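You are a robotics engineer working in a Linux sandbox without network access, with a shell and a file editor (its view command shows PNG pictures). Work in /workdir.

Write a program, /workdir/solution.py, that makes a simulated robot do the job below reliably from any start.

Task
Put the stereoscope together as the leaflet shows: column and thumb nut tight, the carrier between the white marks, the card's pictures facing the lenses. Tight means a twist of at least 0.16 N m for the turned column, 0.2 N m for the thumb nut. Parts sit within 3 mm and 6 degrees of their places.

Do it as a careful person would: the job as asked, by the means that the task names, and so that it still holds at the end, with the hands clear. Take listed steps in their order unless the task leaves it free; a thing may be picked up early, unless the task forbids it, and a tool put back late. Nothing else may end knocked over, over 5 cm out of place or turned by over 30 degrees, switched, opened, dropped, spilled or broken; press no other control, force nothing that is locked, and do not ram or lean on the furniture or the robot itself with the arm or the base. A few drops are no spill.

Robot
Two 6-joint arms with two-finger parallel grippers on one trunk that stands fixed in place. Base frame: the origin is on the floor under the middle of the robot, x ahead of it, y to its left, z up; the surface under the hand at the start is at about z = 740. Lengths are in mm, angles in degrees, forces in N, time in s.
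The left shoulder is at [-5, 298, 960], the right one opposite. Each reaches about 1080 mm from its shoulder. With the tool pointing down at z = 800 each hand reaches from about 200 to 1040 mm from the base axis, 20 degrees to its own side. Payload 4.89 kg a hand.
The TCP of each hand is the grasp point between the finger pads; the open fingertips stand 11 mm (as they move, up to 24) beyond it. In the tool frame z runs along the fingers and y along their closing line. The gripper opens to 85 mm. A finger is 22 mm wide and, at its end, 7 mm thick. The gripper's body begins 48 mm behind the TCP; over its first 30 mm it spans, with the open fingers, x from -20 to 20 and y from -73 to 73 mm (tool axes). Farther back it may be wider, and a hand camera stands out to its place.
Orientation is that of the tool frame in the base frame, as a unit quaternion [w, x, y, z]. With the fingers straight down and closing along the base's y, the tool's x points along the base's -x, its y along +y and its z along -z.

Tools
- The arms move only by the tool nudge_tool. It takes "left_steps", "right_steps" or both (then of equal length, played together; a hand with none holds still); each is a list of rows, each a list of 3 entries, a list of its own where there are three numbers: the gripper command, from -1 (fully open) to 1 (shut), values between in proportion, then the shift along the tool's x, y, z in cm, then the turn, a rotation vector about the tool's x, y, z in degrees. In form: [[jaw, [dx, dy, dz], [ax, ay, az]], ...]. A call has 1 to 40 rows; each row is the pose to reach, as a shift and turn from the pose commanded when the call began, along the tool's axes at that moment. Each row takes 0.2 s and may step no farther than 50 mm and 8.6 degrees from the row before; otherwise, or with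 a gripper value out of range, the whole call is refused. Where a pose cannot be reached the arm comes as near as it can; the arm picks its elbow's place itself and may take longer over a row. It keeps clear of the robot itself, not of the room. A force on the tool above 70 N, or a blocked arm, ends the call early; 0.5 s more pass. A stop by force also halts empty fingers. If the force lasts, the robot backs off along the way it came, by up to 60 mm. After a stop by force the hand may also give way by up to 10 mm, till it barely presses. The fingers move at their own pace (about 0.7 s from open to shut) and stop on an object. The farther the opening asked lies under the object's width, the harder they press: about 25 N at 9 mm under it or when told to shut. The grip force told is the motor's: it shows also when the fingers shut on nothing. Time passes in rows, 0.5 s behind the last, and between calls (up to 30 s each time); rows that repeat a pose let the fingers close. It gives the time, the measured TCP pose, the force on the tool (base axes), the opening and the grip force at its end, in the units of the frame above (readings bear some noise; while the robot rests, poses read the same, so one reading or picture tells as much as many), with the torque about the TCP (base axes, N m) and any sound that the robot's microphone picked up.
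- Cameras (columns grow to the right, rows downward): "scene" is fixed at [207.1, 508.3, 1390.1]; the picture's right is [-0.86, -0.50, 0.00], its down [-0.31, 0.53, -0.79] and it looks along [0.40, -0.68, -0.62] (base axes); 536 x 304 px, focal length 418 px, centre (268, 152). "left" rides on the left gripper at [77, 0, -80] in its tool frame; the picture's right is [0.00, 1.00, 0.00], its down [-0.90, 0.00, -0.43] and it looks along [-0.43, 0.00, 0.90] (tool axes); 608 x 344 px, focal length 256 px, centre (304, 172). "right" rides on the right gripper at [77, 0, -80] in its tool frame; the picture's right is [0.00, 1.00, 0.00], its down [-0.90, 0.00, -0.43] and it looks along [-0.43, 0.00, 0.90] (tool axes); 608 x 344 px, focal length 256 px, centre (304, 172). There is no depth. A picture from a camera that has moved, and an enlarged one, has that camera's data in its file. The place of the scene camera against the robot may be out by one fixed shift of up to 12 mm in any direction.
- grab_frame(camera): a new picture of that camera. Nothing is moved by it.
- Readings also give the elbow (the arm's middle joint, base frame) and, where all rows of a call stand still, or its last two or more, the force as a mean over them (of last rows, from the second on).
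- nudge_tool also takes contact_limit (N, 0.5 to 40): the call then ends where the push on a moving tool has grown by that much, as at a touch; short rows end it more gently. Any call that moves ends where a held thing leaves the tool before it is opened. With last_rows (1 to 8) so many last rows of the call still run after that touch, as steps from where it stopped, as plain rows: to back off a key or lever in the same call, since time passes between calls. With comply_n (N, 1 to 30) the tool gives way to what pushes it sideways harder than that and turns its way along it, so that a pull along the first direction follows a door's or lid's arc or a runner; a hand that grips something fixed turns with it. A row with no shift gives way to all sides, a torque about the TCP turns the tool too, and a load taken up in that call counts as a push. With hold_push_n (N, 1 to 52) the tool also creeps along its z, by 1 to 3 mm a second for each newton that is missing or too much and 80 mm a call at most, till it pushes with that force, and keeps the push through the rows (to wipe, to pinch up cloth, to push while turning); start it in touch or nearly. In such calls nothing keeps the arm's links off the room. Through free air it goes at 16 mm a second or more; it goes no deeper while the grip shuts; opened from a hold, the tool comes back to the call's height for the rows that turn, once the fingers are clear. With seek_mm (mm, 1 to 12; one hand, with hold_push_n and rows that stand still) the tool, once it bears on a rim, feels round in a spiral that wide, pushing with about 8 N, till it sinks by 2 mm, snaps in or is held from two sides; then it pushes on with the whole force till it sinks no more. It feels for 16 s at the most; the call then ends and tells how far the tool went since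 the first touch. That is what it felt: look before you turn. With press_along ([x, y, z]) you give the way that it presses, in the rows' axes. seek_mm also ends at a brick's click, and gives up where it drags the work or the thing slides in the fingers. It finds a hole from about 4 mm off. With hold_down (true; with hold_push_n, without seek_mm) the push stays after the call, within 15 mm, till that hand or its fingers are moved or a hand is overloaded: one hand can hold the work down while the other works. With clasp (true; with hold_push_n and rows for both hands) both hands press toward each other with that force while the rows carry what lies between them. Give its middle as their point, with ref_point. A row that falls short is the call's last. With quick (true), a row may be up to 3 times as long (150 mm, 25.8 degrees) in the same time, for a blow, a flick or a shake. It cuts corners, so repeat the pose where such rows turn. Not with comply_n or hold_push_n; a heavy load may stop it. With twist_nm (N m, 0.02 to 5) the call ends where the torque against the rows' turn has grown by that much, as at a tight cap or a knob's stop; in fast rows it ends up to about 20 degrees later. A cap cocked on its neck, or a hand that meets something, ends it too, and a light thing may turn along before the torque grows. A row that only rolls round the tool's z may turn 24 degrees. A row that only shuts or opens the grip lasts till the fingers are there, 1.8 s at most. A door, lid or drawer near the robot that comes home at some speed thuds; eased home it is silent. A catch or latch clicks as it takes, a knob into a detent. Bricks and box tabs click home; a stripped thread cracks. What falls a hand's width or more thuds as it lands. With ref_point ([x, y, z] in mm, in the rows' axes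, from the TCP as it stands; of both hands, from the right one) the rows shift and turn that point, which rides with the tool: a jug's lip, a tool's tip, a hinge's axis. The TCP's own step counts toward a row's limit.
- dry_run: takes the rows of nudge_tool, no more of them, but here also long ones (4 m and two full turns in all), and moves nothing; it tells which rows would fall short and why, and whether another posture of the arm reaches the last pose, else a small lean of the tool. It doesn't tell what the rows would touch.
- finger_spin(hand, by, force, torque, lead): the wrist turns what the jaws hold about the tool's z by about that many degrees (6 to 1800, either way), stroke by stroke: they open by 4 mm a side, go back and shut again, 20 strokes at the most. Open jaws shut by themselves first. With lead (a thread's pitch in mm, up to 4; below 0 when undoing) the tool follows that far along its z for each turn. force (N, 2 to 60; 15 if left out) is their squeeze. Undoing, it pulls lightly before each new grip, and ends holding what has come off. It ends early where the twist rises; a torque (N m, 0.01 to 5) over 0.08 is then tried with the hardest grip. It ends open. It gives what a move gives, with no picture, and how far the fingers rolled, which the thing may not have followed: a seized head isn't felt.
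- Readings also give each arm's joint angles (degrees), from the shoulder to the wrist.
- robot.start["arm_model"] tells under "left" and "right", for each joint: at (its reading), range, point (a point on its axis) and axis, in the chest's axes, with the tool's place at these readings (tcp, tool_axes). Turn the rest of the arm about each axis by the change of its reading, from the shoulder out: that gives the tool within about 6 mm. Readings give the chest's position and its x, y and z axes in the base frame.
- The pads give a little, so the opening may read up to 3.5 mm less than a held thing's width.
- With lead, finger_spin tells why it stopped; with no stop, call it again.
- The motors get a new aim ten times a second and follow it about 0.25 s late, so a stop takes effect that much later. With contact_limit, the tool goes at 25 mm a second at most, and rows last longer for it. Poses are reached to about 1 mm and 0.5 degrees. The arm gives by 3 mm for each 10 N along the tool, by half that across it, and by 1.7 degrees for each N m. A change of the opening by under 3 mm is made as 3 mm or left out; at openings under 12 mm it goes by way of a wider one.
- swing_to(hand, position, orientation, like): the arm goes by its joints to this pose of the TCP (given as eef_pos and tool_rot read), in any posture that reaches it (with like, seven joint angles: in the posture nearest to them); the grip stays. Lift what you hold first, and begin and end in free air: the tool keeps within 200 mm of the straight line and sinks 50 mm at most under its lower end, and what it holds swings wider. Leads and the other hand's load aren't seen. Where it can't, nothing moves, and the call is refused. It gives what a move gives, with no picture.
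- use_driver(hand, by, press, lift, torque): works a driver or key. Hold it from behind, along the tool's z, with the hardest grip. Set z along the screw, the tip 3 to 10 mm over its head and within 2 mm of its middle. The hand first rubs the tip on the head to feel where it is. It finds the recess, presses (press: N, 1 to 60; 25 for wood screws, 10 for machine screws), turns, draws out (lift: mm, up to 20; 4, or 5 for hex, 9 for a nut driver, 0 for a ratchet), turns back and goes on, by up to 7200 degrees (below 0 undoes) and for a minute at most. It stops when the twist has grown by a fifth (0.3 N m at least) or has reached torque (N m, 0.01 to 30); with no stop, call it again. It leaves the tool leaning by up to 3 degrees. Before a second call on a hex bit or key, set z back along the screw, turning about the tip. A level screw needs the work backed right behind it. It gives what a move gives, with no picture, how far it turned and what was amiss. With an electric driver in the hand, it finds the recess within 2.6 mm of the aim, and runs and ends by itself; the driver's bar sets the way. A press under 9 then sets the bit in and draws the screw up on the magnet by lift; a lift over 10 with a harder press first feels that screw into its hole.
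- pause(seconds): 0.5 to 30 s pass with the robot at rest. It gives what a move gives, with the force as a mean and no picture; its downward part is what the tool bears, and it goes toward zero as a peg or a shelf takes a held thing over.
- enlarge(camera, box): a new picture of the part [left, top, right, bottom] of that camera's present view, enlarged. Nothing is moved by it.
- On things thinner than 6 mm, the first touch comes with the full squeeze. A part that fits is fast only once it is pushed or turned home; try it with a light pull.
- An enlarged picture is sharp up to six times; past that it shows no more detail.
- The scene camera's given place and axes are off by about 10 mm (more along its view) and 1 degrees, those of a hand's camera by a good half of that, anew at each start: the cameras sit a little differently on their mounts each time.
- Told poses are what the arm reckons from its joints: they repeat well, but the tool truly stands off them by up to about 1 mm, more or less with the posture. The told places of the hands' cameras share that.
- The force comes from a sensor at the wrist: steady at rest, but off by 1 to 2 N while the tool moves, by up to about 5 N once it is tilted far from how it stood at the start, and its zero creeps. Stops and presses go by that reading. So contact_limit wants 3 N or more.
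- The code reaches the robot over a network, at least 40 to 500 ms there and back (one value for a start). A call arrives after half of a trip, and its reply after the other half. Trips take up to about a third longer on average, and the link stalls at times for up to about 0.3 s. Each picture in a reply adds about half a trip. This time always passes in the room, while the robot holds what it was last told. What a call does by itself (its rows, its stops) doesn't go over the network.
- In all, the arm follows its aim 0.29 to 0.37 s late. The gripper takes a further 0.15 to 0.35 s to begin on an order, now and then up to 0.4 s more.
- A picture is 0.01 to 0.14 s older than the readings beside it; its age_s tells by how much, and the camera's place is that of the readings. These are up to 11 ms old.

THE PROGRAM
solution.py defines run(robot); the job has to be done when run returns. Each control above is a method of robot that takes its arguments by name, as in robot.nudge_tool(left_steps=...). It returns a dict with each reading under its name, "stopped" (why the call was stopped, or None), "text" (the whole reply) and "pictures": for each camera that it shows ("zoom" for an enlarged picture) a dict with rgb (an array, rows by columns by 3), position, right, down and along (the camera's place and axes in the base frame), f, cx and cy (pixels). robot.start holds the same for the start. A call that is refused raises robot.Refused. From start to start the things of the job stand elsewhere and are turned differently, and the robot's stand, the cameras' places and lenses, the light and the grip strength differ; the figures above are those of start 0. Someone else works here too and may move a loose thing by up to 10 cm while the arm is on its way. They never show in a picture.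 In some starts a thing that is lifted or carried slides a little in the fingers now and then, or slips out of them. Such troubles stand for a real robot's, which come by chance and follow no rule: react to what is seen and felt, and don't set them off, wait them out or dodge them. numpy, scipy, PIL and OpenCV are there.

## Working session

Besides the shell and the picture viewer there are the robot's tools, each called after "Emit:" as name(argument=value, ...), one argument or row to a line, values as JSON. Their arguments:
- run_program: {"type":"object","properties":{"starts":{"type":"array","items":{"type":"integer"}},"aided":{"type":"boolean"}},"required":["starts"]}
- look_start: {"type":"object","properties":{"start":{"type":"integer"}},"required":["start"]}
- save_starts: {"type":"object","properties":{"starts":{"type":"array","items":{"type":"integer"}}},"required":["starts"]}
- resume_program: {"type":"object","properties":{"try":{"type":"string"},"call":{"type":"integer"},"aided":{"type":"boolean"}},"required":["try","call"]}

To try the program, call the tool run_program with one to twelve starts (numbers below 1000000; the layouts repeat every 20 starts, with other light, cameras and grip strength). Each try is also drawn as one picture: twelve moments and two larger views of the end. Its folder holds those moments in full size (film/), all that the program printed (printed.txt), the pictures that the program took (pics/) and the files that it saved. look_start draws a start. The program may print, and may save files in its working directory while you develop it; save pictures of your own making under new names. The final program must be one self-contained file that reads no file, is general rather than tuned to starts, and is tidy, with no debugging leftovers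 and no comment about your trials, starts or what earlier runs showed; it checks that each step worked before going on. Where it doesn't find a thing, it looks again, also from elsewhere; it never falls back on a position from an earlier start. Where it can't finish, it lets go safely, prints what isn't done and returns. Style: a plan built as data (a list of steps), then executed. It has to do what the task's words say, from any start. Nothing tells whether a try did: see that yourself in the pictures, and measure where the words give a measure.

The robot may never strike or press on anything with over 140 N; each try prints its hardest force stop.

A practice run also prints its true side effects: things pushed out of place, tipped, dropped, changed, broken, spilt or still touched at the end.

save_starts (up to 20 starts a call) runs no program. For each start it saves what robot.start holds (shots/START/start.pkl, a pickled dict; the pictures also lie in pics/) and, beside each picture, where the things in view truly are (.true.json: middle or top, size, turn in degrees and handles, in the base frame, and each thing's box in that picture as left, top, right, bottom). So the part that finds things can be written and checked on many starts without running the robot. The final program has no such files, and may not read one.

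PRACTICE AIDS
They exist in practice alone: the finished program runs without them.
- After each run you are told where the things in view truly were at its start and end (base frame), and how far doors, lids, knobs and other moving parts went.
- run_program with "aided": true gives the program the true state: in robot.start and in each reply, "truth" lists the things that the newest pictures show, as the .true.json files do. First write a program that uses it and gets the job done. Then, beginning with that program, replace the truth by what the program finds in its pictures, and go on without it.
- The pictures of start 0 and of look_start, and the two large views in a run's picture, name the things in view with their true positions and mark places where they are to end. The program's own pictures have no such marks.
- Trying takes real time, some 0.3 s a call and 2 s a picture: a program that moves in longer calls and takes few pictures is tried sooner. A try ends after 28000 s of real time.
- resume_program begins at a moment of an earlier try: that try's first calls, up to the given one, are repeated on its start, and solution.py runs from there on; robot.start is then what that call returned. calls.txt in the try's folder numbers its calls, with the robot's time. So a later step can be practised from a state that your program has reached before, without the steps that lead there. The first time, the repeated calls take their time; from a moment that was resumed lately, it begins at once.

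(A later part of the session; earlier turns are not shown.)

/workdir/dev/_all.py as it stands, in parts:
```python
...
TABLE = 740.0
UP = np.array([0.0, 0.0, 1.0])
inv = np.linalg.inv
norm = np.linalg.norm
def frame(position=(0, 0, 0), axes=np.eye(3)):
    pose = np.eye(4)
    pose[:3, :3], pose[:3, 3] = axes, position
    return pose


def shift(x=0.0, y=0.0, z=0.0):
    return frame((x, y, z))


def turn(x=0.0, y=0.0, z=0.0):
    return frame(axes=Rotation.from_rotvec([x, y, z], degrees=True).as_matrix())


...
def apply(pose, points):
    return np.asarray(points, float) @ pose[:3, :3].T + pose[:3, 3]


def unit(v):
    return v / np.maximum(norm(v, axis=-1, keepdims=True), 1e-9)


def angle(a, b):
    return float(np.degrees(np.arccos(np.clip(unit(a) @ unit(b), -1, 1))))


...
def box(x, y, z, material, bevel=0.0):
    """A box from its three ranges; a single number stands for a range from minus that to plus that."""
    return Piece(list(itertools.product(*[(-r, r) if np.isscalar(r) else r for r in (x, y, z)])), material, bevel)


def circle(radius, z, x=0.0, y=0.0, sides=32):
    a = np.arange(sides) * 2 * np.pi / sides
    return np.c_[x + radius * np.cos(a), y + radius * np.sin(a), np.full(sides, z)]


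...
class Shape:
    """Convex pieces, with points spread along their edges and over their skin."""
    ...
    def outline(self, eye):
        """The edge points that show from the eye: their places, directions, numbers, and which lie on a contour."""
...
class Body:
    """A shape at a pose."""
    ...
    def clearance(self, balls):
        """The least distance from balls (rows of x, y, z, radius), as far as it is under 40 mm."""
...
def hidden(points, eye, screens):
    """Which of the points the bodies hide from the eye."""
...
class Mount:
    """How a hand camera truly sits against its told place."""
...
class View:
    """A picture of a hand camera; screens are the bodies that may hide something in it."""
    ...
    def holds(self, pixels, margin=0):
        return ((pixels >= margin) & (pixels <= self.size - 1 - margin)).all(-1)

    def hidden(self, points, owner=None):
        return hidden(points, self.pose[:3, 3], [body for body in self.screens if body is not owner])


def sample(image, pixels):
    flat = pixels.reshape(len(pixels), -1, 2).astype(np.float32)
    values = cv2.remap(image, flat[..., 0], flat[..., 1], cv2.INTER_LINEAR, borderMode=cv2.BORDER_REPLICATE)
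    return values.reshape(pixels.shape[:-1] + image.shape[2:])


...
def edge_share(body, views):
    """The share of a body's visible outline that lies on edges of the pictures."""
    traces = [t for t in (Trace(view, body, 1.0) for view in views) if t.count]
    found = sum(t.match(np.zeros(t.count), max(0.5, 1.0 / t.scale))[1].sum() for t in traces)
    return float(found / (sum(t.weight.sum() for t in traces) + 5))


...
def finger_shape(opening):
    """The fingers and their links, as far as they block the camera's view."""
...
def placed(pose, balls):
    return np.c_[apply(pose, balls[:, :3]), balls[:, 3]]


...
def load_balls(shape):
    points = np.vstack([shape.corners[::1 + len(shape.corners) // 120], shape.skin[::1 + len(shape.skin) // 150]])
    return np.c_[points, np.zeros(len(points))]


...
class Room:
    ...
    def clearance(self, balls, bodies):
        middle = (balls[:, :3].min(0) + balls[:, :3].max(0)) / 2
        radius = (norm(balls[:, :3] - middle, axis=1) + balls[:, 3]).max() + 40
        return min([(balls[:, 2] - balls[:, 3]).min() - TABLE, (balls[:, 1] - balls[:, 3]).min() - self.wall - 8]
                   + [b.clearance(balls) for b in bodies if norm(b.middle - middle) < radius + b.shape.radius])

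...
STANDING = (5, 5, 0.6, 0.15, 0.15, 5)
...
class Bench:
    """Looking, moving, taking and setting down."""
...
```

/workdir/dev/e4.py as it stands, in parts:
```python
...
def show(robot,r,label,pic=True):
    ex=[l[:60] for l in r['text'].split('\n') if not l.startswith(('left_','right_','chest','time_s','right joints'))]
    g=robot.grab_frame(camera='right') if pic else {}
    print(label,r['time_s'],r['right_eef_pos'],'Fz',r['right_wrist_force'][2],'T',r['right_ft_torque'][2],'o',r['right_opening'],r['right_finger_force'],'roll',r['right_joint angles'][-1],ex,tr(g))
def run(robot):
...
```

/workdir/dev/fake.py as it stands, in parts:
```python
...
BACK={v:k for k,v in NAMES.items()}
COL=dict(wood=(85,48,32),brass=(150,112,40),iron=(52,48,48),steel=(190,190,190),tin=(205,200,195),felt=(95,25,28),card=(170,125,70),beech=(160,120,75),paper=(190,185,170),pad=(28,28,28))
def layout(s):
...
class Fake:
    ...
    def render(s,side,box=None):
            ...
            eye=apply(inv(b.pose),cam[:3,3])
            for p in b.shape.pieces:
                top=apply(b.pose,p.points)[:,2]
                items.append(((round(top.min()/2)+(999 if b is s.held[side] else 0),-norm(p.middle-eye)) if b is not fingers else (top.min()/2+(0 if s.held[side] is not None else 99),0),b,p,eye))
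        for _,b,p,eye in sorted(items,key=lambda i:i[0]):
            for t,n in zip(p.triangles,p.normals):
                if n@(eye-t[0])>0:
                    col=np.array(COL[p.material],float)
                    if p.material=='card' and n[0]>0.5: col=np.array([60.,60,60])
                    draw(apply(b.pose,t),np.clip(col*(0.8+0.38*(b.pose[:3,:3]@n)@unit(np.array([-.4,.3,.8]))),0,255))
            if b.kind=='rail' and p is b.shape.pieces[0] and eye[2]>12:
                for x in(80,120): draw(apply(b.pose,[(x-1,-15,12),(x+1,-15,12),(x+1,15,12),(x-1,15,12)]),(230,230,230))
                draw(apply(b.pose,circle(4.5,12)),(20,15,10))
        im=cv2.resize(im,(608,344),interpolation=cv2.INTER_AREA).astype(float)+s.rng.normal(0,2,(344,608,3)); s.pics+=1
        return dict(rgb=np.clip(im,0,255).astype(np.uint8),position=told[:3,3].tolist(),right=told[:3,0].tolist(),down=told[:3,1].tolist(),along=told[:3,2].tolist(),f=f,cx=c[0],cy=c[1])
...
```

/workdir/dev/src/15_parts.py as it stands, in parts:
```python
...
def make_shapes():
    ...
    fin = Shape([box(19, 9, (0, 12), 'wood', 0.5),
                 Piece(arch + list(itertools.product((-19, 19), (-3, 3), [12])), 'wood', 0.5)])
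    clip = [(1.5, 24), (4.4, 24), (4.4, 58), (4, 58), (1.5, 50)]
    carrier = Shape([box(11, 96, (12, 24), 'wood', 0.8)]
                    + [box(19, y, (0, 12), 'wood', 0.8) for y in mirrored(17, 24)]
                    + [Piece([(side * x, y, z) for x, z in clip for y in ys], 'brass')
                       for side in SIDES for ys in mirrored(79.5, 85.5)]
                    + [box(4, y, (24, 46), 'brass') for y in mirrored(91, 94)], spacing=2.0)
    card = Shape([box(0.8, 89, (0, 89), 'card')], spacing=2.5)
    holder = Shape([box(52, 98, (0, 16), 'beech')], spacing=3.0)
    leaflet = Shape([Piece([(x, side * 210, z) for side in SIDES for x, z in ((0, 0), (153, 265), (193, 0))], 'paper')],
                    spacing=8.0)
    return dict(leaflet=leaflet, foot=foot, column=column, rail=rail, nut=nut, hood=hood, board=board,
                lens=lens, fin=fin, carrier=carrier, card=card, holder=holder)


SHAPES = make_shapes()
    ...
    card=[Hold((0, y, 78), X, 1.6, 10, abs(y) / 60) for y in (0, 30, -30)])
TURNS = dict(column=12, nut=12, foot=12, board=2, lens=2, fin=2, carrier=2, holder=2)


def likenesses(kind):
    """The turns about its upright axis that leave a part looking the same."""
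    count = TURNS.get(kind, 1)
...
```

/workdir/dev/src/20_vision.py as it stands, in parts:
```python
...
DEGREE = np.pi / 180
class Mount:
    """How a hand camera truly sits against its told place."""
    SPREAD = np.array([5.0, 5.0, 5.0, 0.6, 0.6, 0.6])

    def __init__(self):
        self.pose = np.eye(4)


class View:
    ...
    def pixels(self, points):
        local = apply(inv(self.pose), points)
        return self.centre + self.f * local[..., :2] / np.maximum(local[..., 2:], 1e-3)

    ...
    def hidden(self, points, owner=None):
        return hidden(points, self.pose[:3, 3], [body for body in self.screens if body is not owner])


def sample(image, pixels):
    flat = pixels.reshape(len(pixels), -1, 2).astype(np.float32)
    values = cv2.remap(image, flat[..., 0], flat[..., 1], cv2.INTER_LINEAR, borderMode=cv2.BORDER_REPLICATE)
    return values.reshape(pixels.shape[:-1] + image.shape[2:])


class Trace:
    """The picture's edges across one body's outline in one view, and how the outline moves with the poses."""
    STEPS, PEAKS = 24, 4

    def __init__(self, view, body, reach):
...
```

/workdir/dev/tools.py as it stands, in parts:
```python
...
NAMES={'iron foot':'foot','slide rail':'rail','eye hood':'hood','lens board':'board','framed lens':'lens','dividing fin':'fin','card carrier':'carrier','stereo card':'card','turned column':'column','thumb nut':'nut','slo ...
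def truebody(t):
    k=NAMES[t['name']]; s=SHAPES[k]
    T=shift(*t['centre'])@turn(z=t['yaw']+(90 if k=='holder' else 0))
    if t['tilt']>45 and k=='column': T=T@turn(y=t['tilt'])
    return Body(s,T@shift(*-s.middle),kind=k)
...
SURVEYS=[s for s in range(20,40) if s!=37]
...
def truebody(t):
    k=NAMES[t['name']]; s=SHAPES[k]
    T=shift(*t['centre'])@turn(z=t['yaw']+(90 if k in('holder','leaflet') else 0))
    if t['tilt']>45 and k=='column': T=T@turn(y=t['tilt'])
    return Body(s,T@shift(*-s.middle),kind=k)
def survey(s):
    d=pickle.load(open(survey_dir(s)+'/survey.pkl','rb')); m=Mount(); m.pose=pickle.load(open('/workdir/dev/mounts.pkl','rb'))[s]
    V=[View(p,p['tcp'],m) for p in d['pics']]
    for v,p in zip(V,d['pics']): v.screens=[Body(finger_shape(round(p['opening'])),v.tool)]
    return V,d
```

View /workdir/dev/t.png

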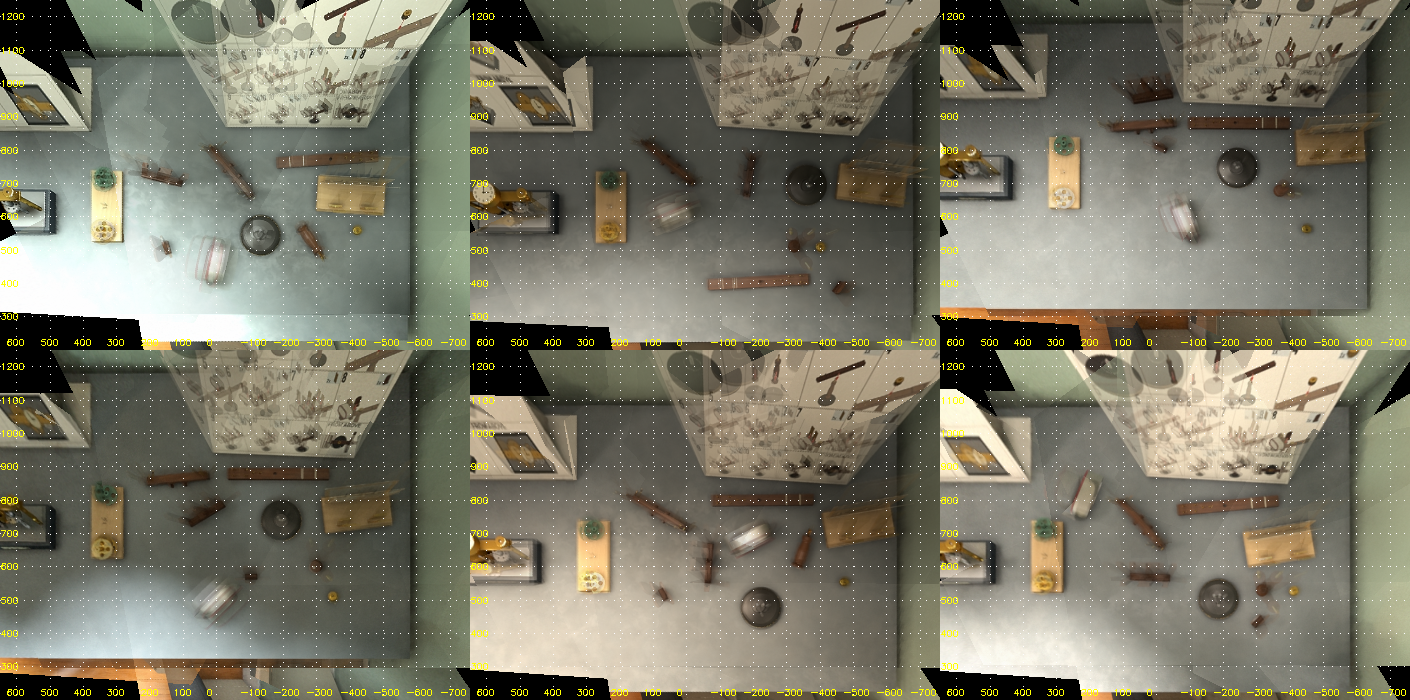

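```bash
cd /workdir; cat > dev/src/30_search.py <<'E'
# ----------------------------------------------------------------------------------------------------------------
# Searching the table for a shape
# ----------------------------------------------------------------------------------------------------------------

@functools.cache
def rests(kind):
    """The poses in which a part can rest on the floor of its frame, over the origin; the upright one is first."""
    shape = SHAPES[kind]
    planes, poses = ConvexHull(shape.corners).equations, []
    for down in [-UP] + [np.array(way, float) for way in FALLS.get(kind, ())]:
        heights = -(planes[:, :3] @ shape.middle + planes[:, 3])
        normal = planes[np.argmax(planes[:, :3] @ down / heights), :3] if down[2] >= 0 else down
        pose = frame(axes=Rotation.align_vectors([-UP], [normal])[0].as_matrix())
        poses.append(shift(*-apply(pose, shape.middle)[:2], -apply(pose, shape.corners)[:, 2].min()) @ pose)
    return poses


@functools.cache
def stencil(kind, rest):
    """Points on the level edges that a resting part shows from above, and the headings of the edges there."""
    pose, rows = rests(kind)[rest], []
    for eye in circle(190, 400, sides=8):
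        at, along, _, contour = SHAPES[kind].outline(apply(inv(pose), eye))
        at, along = apply(pose, at), along @ pose[:3, :3].T
        weight = np.where(contour, 1, 0.3) * (1 - along[:, 2] ** 2) ** 2 * (at[:, 2] < Scan.LAYER * (Scan.LAYERS - 1))
        rows.append(np.c_[at, np.arctan2(along[:, 1], along[:, 0]) / DEGREE, weight])
    rows = np.vstack(rows)
    rows = rows[np.lexsort((rows[:, 1], rows[:, 0], rows[:, 2].round()))]
    shares = np.cumsum(rows[:, 4]) / rows[:, 4].sum()
    return rows[np.searchsorted(shares, (np.arange(130) + 0.5) / 130), :4]


class Scan:
    """The level edges in the space over a stretch of the table, gathered from several views."""
    CELL, LAYER, LAYERS, HEADINGS, RIM = 3.0, 4.0, 31, 8, 80

    def __init__(self, views, low, high):
        self.low = np.array(low, float)
        self.size = tuple(np.ceil((high - self.low) / self.CELL).astype(int).tolist())
        self.edges = np.zeros((self.LAYERS, self.size[1], self.size[0]), np.complex64)
        seen, self.maps = np.full(self.edges.shape, 0.15, np.float32), {}
        for view in views:
            image = np.dstack([cv2.GaussianBlur(view.tones, (0, 0), 0.9), view.worth()])
            lens = np.array([[view.f, 0, view.centre[0]], [0, view.f, view.centre[1]], [0, 0, 1]])
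            for layer in range(self.LAYERS):
                plane = inv(view.pose) @ shift(*self.low, TABLE + layer * self.LAYER)
                warp = lens @ (plane[:3, [0, 1, 3]] * (self.CELL, self.CELL, 1))
                flat = cv2.warpPerspective(image, warp, self.size, flags=cv2.INTER_LINEAR | cv2.WARP_INVERSE_MAP)
                dx, dy = (cv2.Sobel(flat, -1, *way, scale=0.25) for way in ((1, 0), (0, 1)))
                xx, yy, xy = (cv2.transform(a * b, np.float32([[1, 2, 2, 0]])) for a, b in ((dx, dx), (dy, dy), (dx, dy)))
                worth = cv2.erode(flat[..., 3].copy(), None)
                gain = worth / (xx + yy + (0.12 * (flat[..., 0] + 25)) ** 2)
                self.edges[layer].real += (yy - xx) * gain
                self.edges[layer].imag -= 2 * xy * gain
                seen[layer] += worth
        self.edges /= seen

    def along(self, layer, way):
        """How clearly an edge runs along one of the headings in each cell of a layer, with a rim of empty cells."""
        if (layer, way) not in self.maps:
            response = (self.edges[layer] * np.exp(-2j * np.pi * way / self.HEADINGS)).real
            self.maps[layer, way] = np.pad(np.rint(100 * response).astype(np.int8), self.RIM)
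        return self.maps[layer, way]

    def places(self, kind, rest=0):
        """The poses at which a resting part matches the edges best, as (score, pose), the best first."""
        points = stencil(kind, rest)
        span = 360 / (TURNS.get(kind, 1) if rest == 0 else 1)
        count = 1 if span < 90 else int(np.ceil(span * DEGREE * min(140, SHAPES[kind].radius) / 5))
        best, yaws = np.full(self.size[::-1], -1, np.int16), np.zeros(self.size[::-1])
        for yaw in np.arange(count) * span / count:
            cells = np.rint(apply(turn(z=yaw), points[:, :3]) / (self.CELL, self.CELL, self.LAYER)).astype(int)
            ways = np.rint((points[:, 3] + yaw) * self.HEADINGS / 180).astype(int) % self.HEADINGS
            score = np.zeros_like(best)
            for (x, y, layer), way in zip((cells + (self.RIM, self.RIM, 0)).tolist(), ways.tolist()):
                score += self.along(layer, way)[y:y + self.size[1], x:x + self.size[0]]
            yaws[score > best] = yaw
            np.maximum(best, score, out=best)
        rows, columns = np.nonzero((best == ndimage.maximum_filter(best, 9)) & (best > 0))
        order = np.argsort(-best[rows, columns])[:60]
        return [(best[r, c] / (100 * len(points)),
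                 shift(*(self.low + self.CELL * np.array([c, r])), TABLE) @ turn(z=yaws[r, c]) @ rests(kind)[rest])
                for r, c in zip(rows[order], columns[order])]


E
python3 - <<'E'
s=open('/workdir/dev/src/20_vision.py').read()
s=s.replace('''body is not owner])

''','''body is not owner])

    def worth(self):
        """For each pixel, how much it tells about the table: nothing where a finger is, little where it looks far."""
        columns, rows = np.meshgrid(*[np.arange(n) for n in self.size])
        rays = unit(np.dstack([columns - self.centre[0], rows - self.centre[1], np.full(rows.shape, self.f)]))
        worth = (np.maximum(0, -rays @ self.pose[2, :3]) ** 3).astype(np.float32)
        for piece in self.screens[-1].shape.pieces:
            corners = np.clip(self.pixels(apply(self.screens[-1].pose, piece.points)), -5000, 5000)
            cv2.fillConvexPoly(worth, cv2.convexHull(corners.astype(np.int32)), 0)
        return cv2.erode(worth, np.ones((7, 7)), borderValue=0)

''',1).replace("SPREAD = np.array([5.0, 5.0, 5.0,","SPREAD = np.array([5.0, 4.0, 8.0,")
open('/workdir/dev/src/20_vision.py','w').write(s)
s=open('/workdir/dev/src/15_parts.py').read()
s=s.replace('''holder=2)

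''','''holder=2)
FALLS = dict(column=[X], nut=[UP], rail=[Y, (0, -1, 0), UP], hood=[X, (-1, 0, 0), UP], board=[X], lens=[X], fin=[Y, X],
             carrier=[X, UP], card=[X])

''',1)
open('/workdir/dev/src/15_parts.py','w').write(s)
E
cat > /tmp/a.py <<'E'
exec(open('/workdir/dev/tools.py').read())
import time
for k in FALLS: print(k,[ (round(angle(p[:3,2],UP)),p[:3,3].round().tolist()) for p in rests(k)])
for s in SURVEYS[:int(sys.argv[1])]:
    V,d=survey(s); B=[truebody(t) for t in d['truth'] if t['name'] in NAMES]
    t=time.time(); sc=Scan(V,(270,-720),(1130,330)); t1=time.time()-t; o=[]
    for k in ('leaflet','holder','rail','foot','carrier','hood','board','column','fin','nut'):
        b=[b for b in B if b.kind==k][0]; rest=int(b.pose[2,2]<.5)
        P=sc.places(k,rest); ds=[norm((apply(p,b.shape.middle)-b.middle)[:2]) for _,p in P]
        r=next((i for i,x in enumerate(ds) if x<12),-1); f=next(i for i,x in enumerate(ds) if x>=30)
        o.append(f'{k[:4]} {r}:{P[r][0]:.2f}/{P[f][0]:.2f}')
    print(s,' '.join(o),round(t1,1),round(time.time()-t,1))
E
python3 /tmp/a.py 19
```

```text
column [(0, [0.0, 0.0, 0.0]), (92, [-59.0, 6.0, 18.0])]
nut [(0, [0.0, 0.0, 0.0]), (180, [-0.0, 0.0, 14.0])]
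rail [(0, [-10.0, 0.0, 0.0]), (90, [-10.0, -11.0, 16.0]), (90, [-10.0, 11.0, 16.0]), (177, [9.0, 0.0, 20.0])]
hood [(0, [0.0, 0.0, 0.0]), (90, [-31.0, 0.0, 23.0]), (90, [31.0, 0.0, 23.0]), (180, [0.0, 0.0, 61.0])]
board [(0, [0.0, 0.0, 0.0]), (93, [-37.0, 0.0, 11.0])]
lens [(0, [0.0, 0.0, 0.0]), (90, [-33.0, 0.0, 3.0])]
fin [(0, [0.0, 0.0, 0.0]), (97, [0.0, -30.0, 10.0]), (90, [-30.0, 0.0, 19.0])]
carrier [(0, [0.0, 0.0, 0.0]), (108, [-28.0, 0.0, 22.0]), (180, [-0.0, 0.0, 58.0])]
card [(0, [0.0, 0.0, 0.0]), (90, [-44.0, 0.0, 1.0])]
20 leaf 0:0.61/0.60 hold 0:0.63/0.36 rail 0:0.59/0.49 foot 0:0.67/0.27 carr 0:0.42/0.36 hood 0:0.50/0.31 boar 2:0.39/0.44 colu 0:0.59/0.38 fin 1:0.37/0.39 nut 0:0.72/0.30 1.9 4.9
21 leaf 8:0.48/0.63 hold 0:0.47/0.35 rail 0:0.50/0.41 foot 0:0.61/0.25 carr 0:0.42/0.36 hood 0:0.52/0.35 boar 4:0.31/0.36 colu 0:0.44/0.23 fin 0:0.37/0.34 nut 0:0.67/0.35 1.8 4.3
22 leaf 8:0.59/0.60 hold 0:0.60/0.28 rail 0:0.61/0.46 foot 0:0.61/0.26 carr 0:0.42/0.37 hood 0:0.62/0.36 boar 2:0.34/0.37 colu 0:0.47/0.23 fin 0:0.40/0.33 nut 0:0.76/0.33 1.7 4.2
23 leaf 0:0.62/0.59 hold 0:0.64/0.37 rail 0:0.59/0.49 foot 0:0.57/0.27 carr 0:0.46/0.43 hood 0:0.55/0.37 boar 8:0.36/0.42 colu 0:0.41/0.22 fin 0:0.45/0.39 nut 0:0.80/0.39 1.8 4.3
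24 leaf 0:0.53/0.51 hold 0:0.58/0.35 rail 0:0.54/0.44 foot 0:0.64/0.26 carr 0:0.37/0.34 hood 0:0.51/0.31 boar 0:0.35/0.35 colu 0:0.44/0.34 fin 0:0.43/0.34 nut 0:0.74/0.33 1.7 4.2
25 leaf 0:0.62/0.61 hold 0:0.58/0.47 rail 0:0.61/0.51 foot 0:0.54/0.26 carr 0:0.44/0.29 hood 0:0.57/0.32 boar 0:0.36/0.35 colu 0:0.44/0.24 fin 0:0.41/0.32 nut 0:0.70/0.33 1.4 3.6
26 leaf 12:0.54/0.63 hold 0:0.55/0.33 rail 0:0.58/0.48 foot 0:0.73/0.26 carr 0:0.42/0.37 hood 0:0.53/0.35 boar 11:0.30/0.33 colu 0:0.41/0.21 fin 0:0.39/0.33 nut 0:0.70/0.34 1.4 3.0
27 leaf 0:0.53/0.50 hold 0:0.57/0.40 rail 0:0.59/0.51 foot 0:0.69/0.28 carr 0:0.40/0.32 hood 0:0.52/0.32 boar 0:0.48/0.37 colu 0:0.62/0.40 fin 2:0.39/0.39 nut 0:0.69/0.37 1.2 2.9
28 leaf 11:0.58/0.61 hold 0:0.55/0.29 rail 0:0.60/0.47 foot 0:0.65/0.23 carr 0:0.46/0.42 hood 0:0.50/0.38 boar 0:0.36/0.36 colu 0:0.51/0.21 fin 0:0.46/0.34 nut 0:0.77/0.35 1.2 2.7
29 leaf 6:0.58/0.65 hold 0:0.64/0.29 rail 0:0.51/0.41 foot 0:0.64/0.25 carr 0:0.45/0.33 hood 0:0.56/0.36 boar 4:0.33/0.39 colu 0:0.42/0.21 fin 0:0.43/0.37 nut 0:0.74/0.34 1.2 2.7
30 leaf 12:0.54/0.63 hold 0:0.64/0.28 rail 0:0.55/0.47 foot 0:0.73/0.26 carr 0:0.41/0.37 hood 0:0.49/0.38 boar 2:0.37/0.37 colu 0:0.38/0.28 fin 0:0.35/0.34 nut 0:0.75/0.33 1.3 3.0
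31 leaf 6:0.58/0.62 hold 0:0.64/0.34 rail 0:0.58/0.45 foot 0:0.65/0.25 carr 0:0.40/0.35 hood 0:0.55/0.35 boar 0:0.40/0.35 colu 0:0.51/0.28 fin 0:0.46/0.37 nut 0:0.76/0.33 1.3 2.8
32 leaf 0:0.64/0.58 hold 0:0.59/0.36 rail 0:0.56/0.47 foot 0:0.69/0.26 carr 0:0.46/0.35 hood 0:0.60/0.31 boar 0:0.46/0.33 colu 0:0.62/0.39 fin 0:0.44/0.40 nut 0:0.67/0.31 1.3 3.0
33 leaf 9:0.59/0.61 hold 0:0.57/0.37 rail 0:0.53/0.45 foot 0:0.60/0.28 carr 0:0.42/0.33 hood 0:0.49/0.36 boar 0:0.37/0.35 colu 0:0.48/0.21 fin 0:0.45/0.31 nut 0:0.73/0.30 1.8 4.1
34 leaf 1:0.53/0.55 hold 0:0.66/0.31 rail 0:0.63/0.49 foot 0:0.59/0.25 carr 0:0.45/0.33 hood 0:0.56/0.36 boar 14:0.30/0.41 colu 0:0.45/0.23 fin 0:0.49/0.35 nut 0:0.74/0.33 2.1 4.9
35 leaf 16:0.57/0.61 hold 0:0.58/0.31 rail 0:0.59/0.48 foot 0:0.63/0.26 carr 0:0.43/0.31 hood 0:0.52/0.39 boar 0:0.37/0.35 colu 0:0.46/0.24 fin 0:0.43/0.33 nut 0:0.78/0.31 2.0 4.5
36 leaf 1:0.56/0.60 hold 0:0.65/0.39 rail 0:0.61/0.50 foot 0:0.65/0.26 carr 0:0.43/0.36 hood 0:0.60/0.43 boar 0:0.40/0.37 colu 0:0.58/0.38 fin 0:0.47/0.37 nut 0:0.73/0.32 1.9 5.0
38 leaf 8:0.54/0.61 hold 0:0.64/0.41 rail 0:0.58/0.49 foot 0:0.69/0.26 carr 0:0.42/0.33 hood 0:0.56/0.35 boar 4:0.35/0.39 colu 0:0.58/0.41 fin 0:0.36/0.35 nut 0:0.71/0.29 2.0 5.1
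39 leaf 0:0.57/0.52 hold 0:0.66/0.39 rail 0:0.61/0.51 foot 0:0.64/0.28 carr 0:0.48/0.45 hood 0:0.53/0.30 boar 0:0.39/0.38 colu 0:0.43/0.22 fin 0:0.50/0.35 nut 0:0.70/0.46 2.1 5.5
```

```bash
cd /workdir; cat > /tmp/a.py <<'E'
exec(open('/workdir/dev/tools.py').read())
import time
def locate(body,views,spread=STANDING,reach=6.): return Bench.locate(None,body,views,spread,reach)
def wall(sc):
    prof=sc.along(0,0)[sc.RIM:-sc.RIM,sc.RIM:-sc.RIM][:,int((380-sc.low[0])/3):int((900-sc.low[0])/3)].mean(1)/100; ys=sc.low[1]+3*np.arange(len(prof)); prof[ys>-480]=0
    i=prof.argmax(); return ys[i],round(prof[i],2),round(prof[abs(ys-ys[i])>20].max(),2)
for s in SURVEYS[int(sys.argv[1])::2]:
    V,d=survey(s); B=[truebody(t) for t in d['truth'] if t['name'] in NAMES]
    v0=View(d['start']['pictures']['right'],d['start']['right_eef_pos'],Mount()); v0.screens=[Body(finger_shape(85),v0.tool)]
    t=time.time(); sc=Scan(V,(270,-720),(1130,330)); o=[]; found=[]; W=wall(sc)
    print(s,'wall',W,wall(Scan([v0],(270,-720),(1130,330))))
    for k in ('holder','foot','rail','leaflet','hood','nut','column','carrier','board','fin'):
        b=[b for b in B if b.kind==k][0]
        P=sorted([c for r in range(2 if k=='column' else 1) for c in sc.places(k,r)],key=lambda c:-c[0]); R=[]
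        for v in V: v.screens[:-1]=found
        for score,p in P:
            c=Body(SHAPES[k],p,k); balls=placed(p,load_balls(c.shape))
            if balls[:,1].min()<W[0]-10 or balls[:,0].max()>1200 or any(f.clearance(balls)<-2 or c.clearance(placed(f.pose,load_balls(f.shape)))<-2 for f in found): continue
            sh=locate(c,V,STANDING,15 if k=='leaflet' else 5); R.append((sh,score,c,norm((c.middle-b.middle)[:2])))
            if len(R)>=5: break
        r=max(R,key=lambda r:r[0]+r[1]); found.append(r[2]); f=max([x for x in R if x[3]>15],key=lambda r:r[0]+r[1],default=(0,0))
        o.append(f'{k[:4]} {R.index(r)} {r[3]:.1f}{"!!" if r[3]>4 else ""} {r[1]:.2f},{r[0]:.2f}/{f[1]:.2f},{f[0]:.2f}'.replace('0.','.'))
    print('  ',' | '.join(o),round(time.time()-t,1))
E
export OMP_NUM_THREADS=1; python3 /tmp/a.py 0 > /tmp/o0 & python3 /tmp/a.py 1 > /tmp/o1; wait; sed 's/np.float64//g' /tmp/o0 /tmp/o1
```

```text
20 wall ((-579.0), (0.69), (0.38)) ((-570.0), (0.47), (0.28))
   hold 0 3.0 .63,.71/.36,.39 | foot 0 1.7 .67,.73/.27,.20 | rail 0 1.9 .59,.67/.49,.52 | leaf 0 1.4 .61,.64/.49,.41 | hood 0 1.7 .50,.69/.31,.30 | nut 0 2.7 .72,.73/.29,.69 | colu 0 2.2 .59,.72/.38,.35 | carr 0 1.3 .42,.65/.36,.41 | boar 2 1.7 .39,.73/.44,.37 | fin 1 1.1 .37,.70/.39,.56 19.2
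22 wall ((-579.0), (0.67), (0.34)) ((-579.0), (0.42), (0.22))
   hold 0 1.4 .60,.67/.27,.52 | foot 0 1.3 .61,.74/.26,.25 | rail 0 1.3 .61,.80/.46,.61 | leaf 1 664.7!! .60,.27/.60,.27 | hood 0 1.3 .62,.75/.35,.52 | nut 0 1.0 .76,.71/.33,.39 | colu 0 1.2 .47,.73/.40,.47 | carr 0 1.8 .42,.64/.37,.40 | boar 2 1.6 .34,.70/.36,.35 | fin 0 .9 .40,.69/.32,.40 26.5
24 wall ((-627.0), (0.68), (0.29)) ((-618.0), (0.4), (0.18))
   hold 0 2.2 .58,.66/.32,.44 | foot 0 2.3 .64,.75/.26,.34 | rail 0 2.7 .54,.70/.44,.52 | leaf 0 3.7 .53,.61/.51,.21 | hood 0 3.1 .51,.63/.31,.41 | nut 0 3.0 .74,.71/.30,.62 | colu 0 2.3 .44,.70/.35,.45 | carr 0 3.5 .37,.62/.32,.35 | boar 0 3.1 .35,.61/.34,.36 | fin 0 2.9 .43,.62/.32,.53 26.8
26 wall ((-630.0), (0.58), (0.22)) ((-630.0), (0.32), (0.15))
   hold 0 2.7 .55,.60/.33,.44 | foot 0 1.9 .73,.74/.26,.34 | rail 0 .8 .58,.77/.46,.63 | leaf 2 694.1!! .63,.27/.63,.27 | hood 0 2.1 .53,.60/.34,.53 | nut 0 2.7 .70,.66/.34,.47 | colu 0 2.0 .41,.69/.40,.46 | carr 0 2.0 .42,.67/.37,.39 | boar 1 354.6!! .32,.30/.32,.30 | fin 0 1.3 .39,.68/.33,.37 24.9
28 wall ((-579.0), (0.64), (0.34)) ((-573.0), (0.55), (0.26))
   hold 0 .4 .55,.61/.29,.55 | foot 0 .4 .65,.80/.22,.27 | rail 0 .2 .60,.84/.48,.73 | leaf 3 679.5!! .61,.29/.61,.29 | hood 0 .3 .50,.74/.38,.47 | nut 0 .6 .77,.71/.35,.47 | colu 0 .3 .51,.74/.41,.49 | carr 0 .9 .46,.70/.38,.40 | boar 0 .8 .36,.72/.36,.27 | fin 0 .1 .46,.71/.31,.61 23.6
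30 wall ((-579.0), (0.66), (0.37)) ((-591.0), (0.25), (0.16))
   hold 0 2.1 .64,.64/.40,.43 | foot 0 .8 .73,.74/.22,.29 | rail 0 1.1 .55,.76/.47,.59 | leaf 4 634.6!! .63,.27/.63,.27 | hood 0 .9 .49,.66/.38,.45 | nut 0 .7 .75,.69/.33,.43 | colu 4 326.5!! .38,.47/.38,.47 | carr 0 1.4 .41,.63/.37,.31 | boar 2 .9 .37,.66/.37,.35 | fin 0 1.2 .35,.64/.34,.49 24.3
32 wall ((-630.0), (0.54), (0.22)) ((-633.0), (0.6), (0.26))
   hold 0 .9 .59,.74/.36,.44 | foot 0 .2 .69,.78/.26,.22 | rail 0 .5 .56,.81/.47,.60 | leaf 0 2.1 .64,.65/.59,.46 | hood 0 .4 .60,.71/.30,.47 | nut 0 1.3 .67,.66/.30,.47 | colu 0 1.0 .62,.75/.43,.42 | carr 0 .3 .46,.70/.35,.38 | boar 0 .7 .46,.69/.31,.34 | fin 0 .3 .44,.74/.36,.62 25.1
34 wall ((-579.0), (0.72), (0.36)) ((-579.0), (0.45), (0.27))
   hold 0 1.9 .66,.72/.30,.39 | foot 0 1.3 .59,.77/.25,.23 | rail 0 1.5 .63,.76/.49,.58 | leaf 1 3.9 .53,.63/.55,.34 | hood 0 1.3 .56,.80/.29,.49 | nut 0 1.7 .74,.74/.31,.68 | colu 0 1.7 .45,.72/.40,.38 | carr 0 1.2 .45,.72/.33,.47 | boar 3 592.0!! .37,.35/.37,.35 | fin 0 1.2 .49,.77/.33,.44 28.8
36 wall ((-579.0), (0.68), (0.37)) ((-585.0), (0.53), (0.25))
   hold 0 2.1 .65,.68/.35,.45 | foot 0 1.8 .65,.70/.26,.28 | rail 0 1.7 .61,.72/.50,.53 | leaf 1 1.9 .56,.66/.60,.28 | hood 0 1.2 .60,.68/.43,.36 | nut 0 2.7 .73,.65/.27,.54 | colu 0 2.4 .58,.66/.37,.38 | carr 0 .6 .43,.69/.33,.39 | boar 0 .6 .40,.73/.35,.23 | fin 0 .2 .47,.65/.37,.49 28.3
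39 wall ((-579.0), (0.72), (0.4)) ((-582.0), (0.66), (0.35))
   hold 0 2.0 .66,.74/.39,.43 | foot 0 1.9 .64,.73/.28,.21 | rail 0 1.4 .61,.74/.49,.59 | leaf 0 2.2 .57,.69/.52,.43 | hood 0 2.1 .53,.64/.29,.35 | nut 0 2.1 .70,.66/.33,.56 | colu 0 1.5 .43,.69/.42,.36 | carr 0 1.9 .48,.62/.45,.44 | boar 0 1.6 .39,.65/.38,.34 | fin 0 1.9 .50,.70/.34,.56 29.8
21 wall ((-576.0), (0.52), (0.25)) ((-582.0), (0.29), (0.1))
   hold 0 4.4!! .47,.49/.27,.46 | foot 0 4.0!! .61,.61/.25,.30 | rail 0 4.2!! .50,.56/.41,.46 | leaf 1 667.8!! .63,.28/.63,.28 | hood 0 5.2!! .52,.56/.35,.45 | nut 0 4.6!! .67,.58/.32,.71 | colu 0 3.4 .44,.55/.38,.38 | carr 0 4.9!! .42,.50/.33,.34 | boar 4 3.9 .31,.48/.31,.28 | fin 1 423.2!! .34,.71/.34,.71 20.7
23 wall ((-579.0), (0.73), (0.35)) ((-585.0), (0.32), (0.15))
   hold 0 .7 .64,.70/.37,.35 | foot 0 .5 .57,.74/.27,.27 | rail 0 .6 .59,.80/.49,.58 | leaf 0 2.2 .62,.68/.51,.42 | hood 0 .4 .55,.69/.37,.46 | nut 0 1.8 .80,.71/.30,.66 | colu 0 1.4 .41,.70/.40,.41 | carr 0 .4 .46,.69/.37,.41 | boar 0 355.1!! .42,.32/.42,.32 | fin 0 .7 .45,.73/.39,.50 26.9
25 wall ((-678.0), (0.57), (0.2)) ((-675.0), (0.6), (0.39))
   hold 0 3.3 .58,.64/.47,.30 | foot 0 2.3 .54,.71/.26,.26 | rail 0 2.4 .61,.80/.51,.56 | leaf 0 3.2 .62,.61/.61,.28 | hood 0 2.5 .57,.72/.32,.31 | nut 0 3.5 .70,.68/.32,.44 | colu 0 3.0 .44,.71/.38,.36 | carr 0 1.9 .44,.61/.28,.32 | boar 0 2.6 .36,.61/.34,.31 | fin 3 552.2!! .30,.84/.30,.84 26.0
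27 wall ((-579.0), (0.66), (0.25)) ((-591.0), (0.38), (0.15))
   hold 0 4.6!! .57,.71/.40,.45 | foot 0 3.5 .69,.71/.28,.27 | rail 0 3.9 .59,.67/.51,.51 | leaf 0 1.0 .53,.66/.50,.26 | hood 0 3.4 .52,.69/.32,.37 | nut 0 4.9!! .69,.73/.32,.49 | colu 0 4.5!! .62,.68/.39,.39 | carr 0 2.4 .40,.68/.32,.44 | boar 0 3.7 .48,.66/.36,.35 | fin 2 3.2 .39,.66/.35,.50 24.2
29 wall ((-579.0), (0.69), (0.27)) ((-579.0), (0.41), (0.16))
   hold 0 1.7 .64,.65/.29,.41 | foot 0 1.9 .64,.69/.22,.32 | rail 0 1.7 .51,.74/.41,.59 | leaf 0 673.5!! .65,.31/.65,.31 | hood 0 1.2 .56,.68/.36,.50 | nut 0 2.3 .74,.68/.34,.38 | colu 0 1.8 .42,.70/.37,.48 | carr 0 1.8 .45,.66/.31,.43 | boar 4 2.3 .33,.66/.36,.29 | fin 0 2.1 .43,.65/.37,.41 24.8
31 wall ((-579.0), (0.72), (0.37)) ((-579.0), (0.32), (0.15))
   hold 0 1.1 .64,.67/.29,.57 | foot 0 .8 .65,.78/.20,.31 | rail 0 .8 .58,.84/.45,.62 | leaf 0 687.8!! .62,.28/.62,.28 | hood 0 .3 .55,.68/.35,.46 | nut 0 1.0 .76,.71/.33,.49 | colu 0 1.1 .51,.75/.40,.49 | carr 0 1.1 .40,.68/.35,.44 | boar 0 .7 .40,.75/.35,.33 | fin 0 .2 .46,.75/.34,.42 25.0
33 wall ((-579.0), (0.58), (0.32)) ((-582.0), (0.54), (0.41))
   hold 0 3.0 .57,.59/.37,.36 | foot 0 2.9 .60,.74/.28,.28 | rail 0 2.4 .53,.69/.45,.55 | leaf 3 686.1!! .60,.29/.60,.29 | hood 0 6.9!! .49,.68/.36,.58 | nut 0 3.7 .73,.65/.28,.40 | colu 0 2.6 .48,.71/.37,.41 | carr 0 3.0 .42,.64/.33,.39 | boar 0 2.7 .37,.66/.35,.36 | fin 0 3.0 .45,.64/.30,.56 23.4
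35 wall ((-579.0), (0.61), (0.31)) ((-579.0), (0.35), (0.19))
   hold 0 2.5 .58,.58/.29,.46 | foot 0 .2 .63,.74/.26,.24 | rail 0 1.1 .59,.79/.45,.61 | leaf 0 703.9!! .61,.27/.61,.27 | hood 0 1.3 .52,.73/.37,.54 | nut 0 1.1 .78,.71/.30,.68 | colu 0 .5 .46,.69/.41,.46 | carr 0 .6 .43,.66/.31,.39 | boar 0 .2 .37,.70/.35,.35 | fin 0 .6 .43,.71/.31,.51 27.6
38 wall ((-579.0), (0.64), (0.3)) ((-585.0), (0.42), (0.18))
   hold 0 2.5 .64,.65/.41,.41 | foot 0 1.6 .69,.70/.26,.30 | rail 0 1.3 .58,.72/.49,.56 | leaf 0 646.7!! .61,.26/.61,.26 | hood 0 1.2 .56,.63/.35,.51 | nut 0 3.0 .71,.68/.28,.42 | colu 0 1.5 .58,.66/.39,.47 | carr 0 1.1 .42,.65/.33,.38 | boar 4 1.9 .35,.61/.39,.38 | fin 0 1.3 .36,.63/.35,.42 26.0
```

```bash
cd /workdir; cat > /tmp/a.py <<'E'
exec(open('/workdir/dev/tools.py').read())
import matplotlib; matplotlib.use('Agg'); import matplotlib.pyplot as plt
D={}
def logc(c): c=np.log(np.asarray(c,float)+8); return np.stack([c[...,0]-c[...,1],c[...,1]-c[...,2],c.mean(-1)],-1)
for s in SURVEYS:
    V,d=survey(s); B=[truebody(t) for t in d['truth'] if t['name'] in NAMES]
    pb=[t for t in d['truth'] if t['name']=='peg board'][0]; B.append(Body(Shape([box(105,45,(0,12),'peg')],spacing=3),shift(*pb['centre'][:2],740),'peg'))
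    acc={}
    for v in V:
        w=v.worth(); tab=np.median(logc(v.rgb[w>.3][::7]),0); v.screens[:-1]=B
        for b in B:
            sh=b.shape; k=slice(None,None,1+len(sh.skin)//300); P=apply(b.pose,sh.skin[k]+.3*sh.skin_normals[k]); N=sh.skin_normals[k]@b.pose[:3,:3].T; px=v.pixels(P)
            ok=v.holds(px)&((unit(v.pose[:3,3]-P)*N).sum(1)>.3)&~v.hidden(P)
            if ok.sum():
                c=logc(sample(v.rgb,px[ok][:,None])[:,0])-tab; m=sh.skin_materials[k][ok]
                if b.kind=='card': m=np.where(sh.skin_normals[k][ok][:,0]>0,'back','face')
                for mm in set(m): acc.setdefault(mm if mm not in('brass',) else b.kind if b.kind in('nut','lens') else 'x',[]).append(c[m==mm]) if mm!='wood' else acc.setdefault('w'+b.kind,[]).append(c[m==mm])
    for k,v in acc.items(): D.setdefault(k,[]).append(np.median(np.vstack(v),0))
for k,v in D.items(): v=np.array(v); print(f'{k:9}',len(v),v.min(0),np.median(v,0),v.max(0))
E
python3 /tmp/a.py 2>&1 | tail -30 || true; sed -i '/matplotlib/d' /tmp/a.py; python3 /tmp/a.py
```

```text
Traceback (most recent call last):
  File "/tmp/a.py", line 2, in <module>
    import matplotlib; matplotlib.use('Agg'); import matplotlib.pyplot as plt
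    ^^^^^^^^^^^^^^^^^
ModuleNotFoundError: No module named 'matplotlib'
steel     19 [ 0.01 -0.01 -0.76] [0.04 0.02 0.02] [0.05 0.09 0.58]
iron      19 [ 0.04  0.03 -0.96] [ 0.05  0.06 -0.75] [ 0.06  0.1  -0.61]
wrail     19 [ 0.27  0.17 -0.96] [ 0.31  0.22 -0.59] [ 0.37  0.28 -0.18]
tin       19 [ 0.01 -0.   -0.01] [0.04 0.04 0.33] [0.06 0.11 0.62]
felt      19 [ 0.08 -0.04 -0.62] [ 0.24  0.01 -0.19] [0.5  0.08 0.09]
whood     19 [ 0.03 -0.05 -1.57] [ 0.18  0.04 -0.77] [ 0.62  0.13 -0.02]
wboard    19 [ 0.22  0.12 -1.21] [ 0.31  0.19 -0.95] [ 0.37  0.28 -0.72]
lens      19 [ 0.25  0.66 -1.2 ] [ 0.28  0.79 -0.84] [ 0.3   0.85 -0.47]
wfin      19 [ 0.19  0.09 -1.14] [ 0.3   0.19 -0.93] [ 0.42  0.31 -0.79]
x         19 [ 0.2   0.22 -0.94] [ 0.27  0.42 -0.72] [ 0.33  0.55 -0.51]
wcarrier  19 [ 0.19  0.08 -0.69] [ 0.31  0.2  -0.55] [ 0.34  0.25 -0.45]
face      19 [ 0.1   0.15 -0.69] [ 0.11  0.19 -0.34] [0.14 0.23 0.21]
wcolumn   19 [ 0.31  0.21 -0.94] [ 0.34  0.26 -0.77] [ 0.4   0.32 -0.61]
nut       19 [ 0.17  0.56 -0.69] [ 0.2   0.69 -0.4 ] [ 0.23  0.76 -0.25]
beech     19 [ 0.2   0.28 -0.49] [ 0.21  0.31 -0.23] [0.22 0.33 0.07]
paper     19 [0.03 0.03 0.02] [0.06 0.06 0.38] [0.09 0.11 0.55]
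peg       19 [ 0.08  0.2  -0.2 ] [0.18 0.26 0.08] [0.22 0.32 0.25]
```

```bash
cd /workdir; python3 - <<'E'
s=open('/workdir/dev/src/15_parts.py').read()
s=s.replace("card = Shape([box(0.8, 89, (0, 89), 'card')], spacing=2.5)","card = Shape([box((-0.8, 0), 89, (0, 89), 'print'), box((0, 0.8), 89, (0, 89), 'pasteboard')], spacing=2.5)")
open('/workdir/dev/src/15_parts.py','w').write(s)
s=open('/workdir/dev/fake.py').read()
s=s.replace("card=(170,125,70)","print=(130,115,95),pasteboard=(55,55,55)").replace("""                    if p.material=='card' and n[0]>0.5: col=np.array([60.,60,60])\n""","")
open('/workdir/dev/fake.py','w').write(s)
E
cat > /tmp/a.py <<'E'
exec(open('/workdir/dev/tools.py').read())
def logc(c): c=np.log(np.asarray(c,float)+8); return np.stack([c[...,0]-c[...,1],c[...,1]-c[...,2],c.mean(-1)],-1)
for s in SURVEYS:
    V,d=survey(s)
    v0=View(d['start']['pictures']['right'],d['start']['right_eef_pos'],Mount()); v0.screens=[Body(finger_shape(85),v0.tool)]
    T=np.array([np.median(logc(v.rgb[v.worth()>.3][::7]),0) for v in V])
    print(s,np.median(T,0),np.ptp(T,axis=0),np.median(logc(v0.rgb[v0.worth()>.5]),0)-np.median(T,0))
print(len(SHAPES['card'].at))
E
python3 /tmp/a.py; ls runs/018_start1/pics | tail -12; ls runs/018_start1 | tail -30 | tr '\n' ' '
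```

```text
20 [-0.07  0.08  5.  ] [0.02 0.07 0.28] [ 0.    0.01 -0.18]
21 [-0.02  0.07  4.81] [0.02 0.04 0.55] [-0.01  0.   -0.11]
22 [0.02 0.14 4.56] [0.02 0.04 0.22] [-0.    0.    0.01]
23 [-0.03  0.11  4.45] [0.02 0.09 0.49] [-0.   -0.01 -0.13]
24 [-0.03 -0.01  4.85] [0.03 0.08 0.72] [-0.02 -0.02 -0.14]
25 [0.01 0.1  4.54] [0.02 0.03 0.56] [-0.01  0.    0.1 ]
26 [0.   0.07 4.9 ] [0.01 0.03 0.62] [ 0.    0.01 -0.12]
27 [-0.    0.06  4.89] [0.03 0.11 0.48] [-0.    0.   -0.18]
28 [-0.03  0.11  4.54] [0.01 0.04 0.53] [-0.    0.   -0.09]
29 [-0.04  0.04  4.88] [0.05 0.1  0.66] [-0.02 -0.04  0.12]
30 [0.   0.02 4.72] [0.02 0.06 0.75] [ 0.01  0.02 -0.07]
31 [-0.02  0.12  4.57] [0.04 0.08 0.32] [ 0.    0.01 -0.1 ]
32 [0.05 0.11 4.86] [0.02 0.02 0.69] [-0.01  0.   -0.08]
33 [0.02 0.17 4.66] [0.03 0.06 0.48] [-0.    0.01 -0.05]
34 [0.   0.14 4.67] [0.03 0.05 0.25] [-0.   -0.01 -0.06]
35 [-0.02  0.08  4.58] [0.02 0.07 0.7 ] [-0.01 -0.01 -0.  ]
36 [-0.    0.08  4.7 ] [0.03 0.06 0.16] [-0.   -0.   -0.12]
38 [0.02 0.09 5.03] [0.02 0.07 0.44] [-0.    0.02 -0.26]
39 [0.02 0.09 4.95] [0.02 0.05 0.22] [ 0.   -0.   -0.12]
436
358_zoom.json
358_zoom.png
362_zoom.json
362_zoom.png
366_zoom.json
366_zoom.png
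368_zoom.json
368_zoom.png
371_zoom.json
371_zoom.png
378_zoom.json
378_zoom.png
fit070.jpg fit071.jpg fit072.jpg fit073.jpg fit074.jpg fit075.jpg fit076.jpg fit077.jpg fit078.jpg fit079.jpg fit080.jpg fit081.jpg pics printed.txt solution.py state_161_before_hood.pkl state_179_hover_hood.pkl state_184_before_board.pkl state_202_hover_board.pkl state_207_before_lens1.pkl state_224_hover_lens1.pkl state_231_before_lens2.pkl state_250_hover_lens2.pkl state_257_before_fin.pkl state_274_hover_fin.pkl state_279_before_carrier.pkl state_297_hover_carrier.pkl state_304_before_card.pkl state_322_hover_card.pkl tcps.pkl 
```

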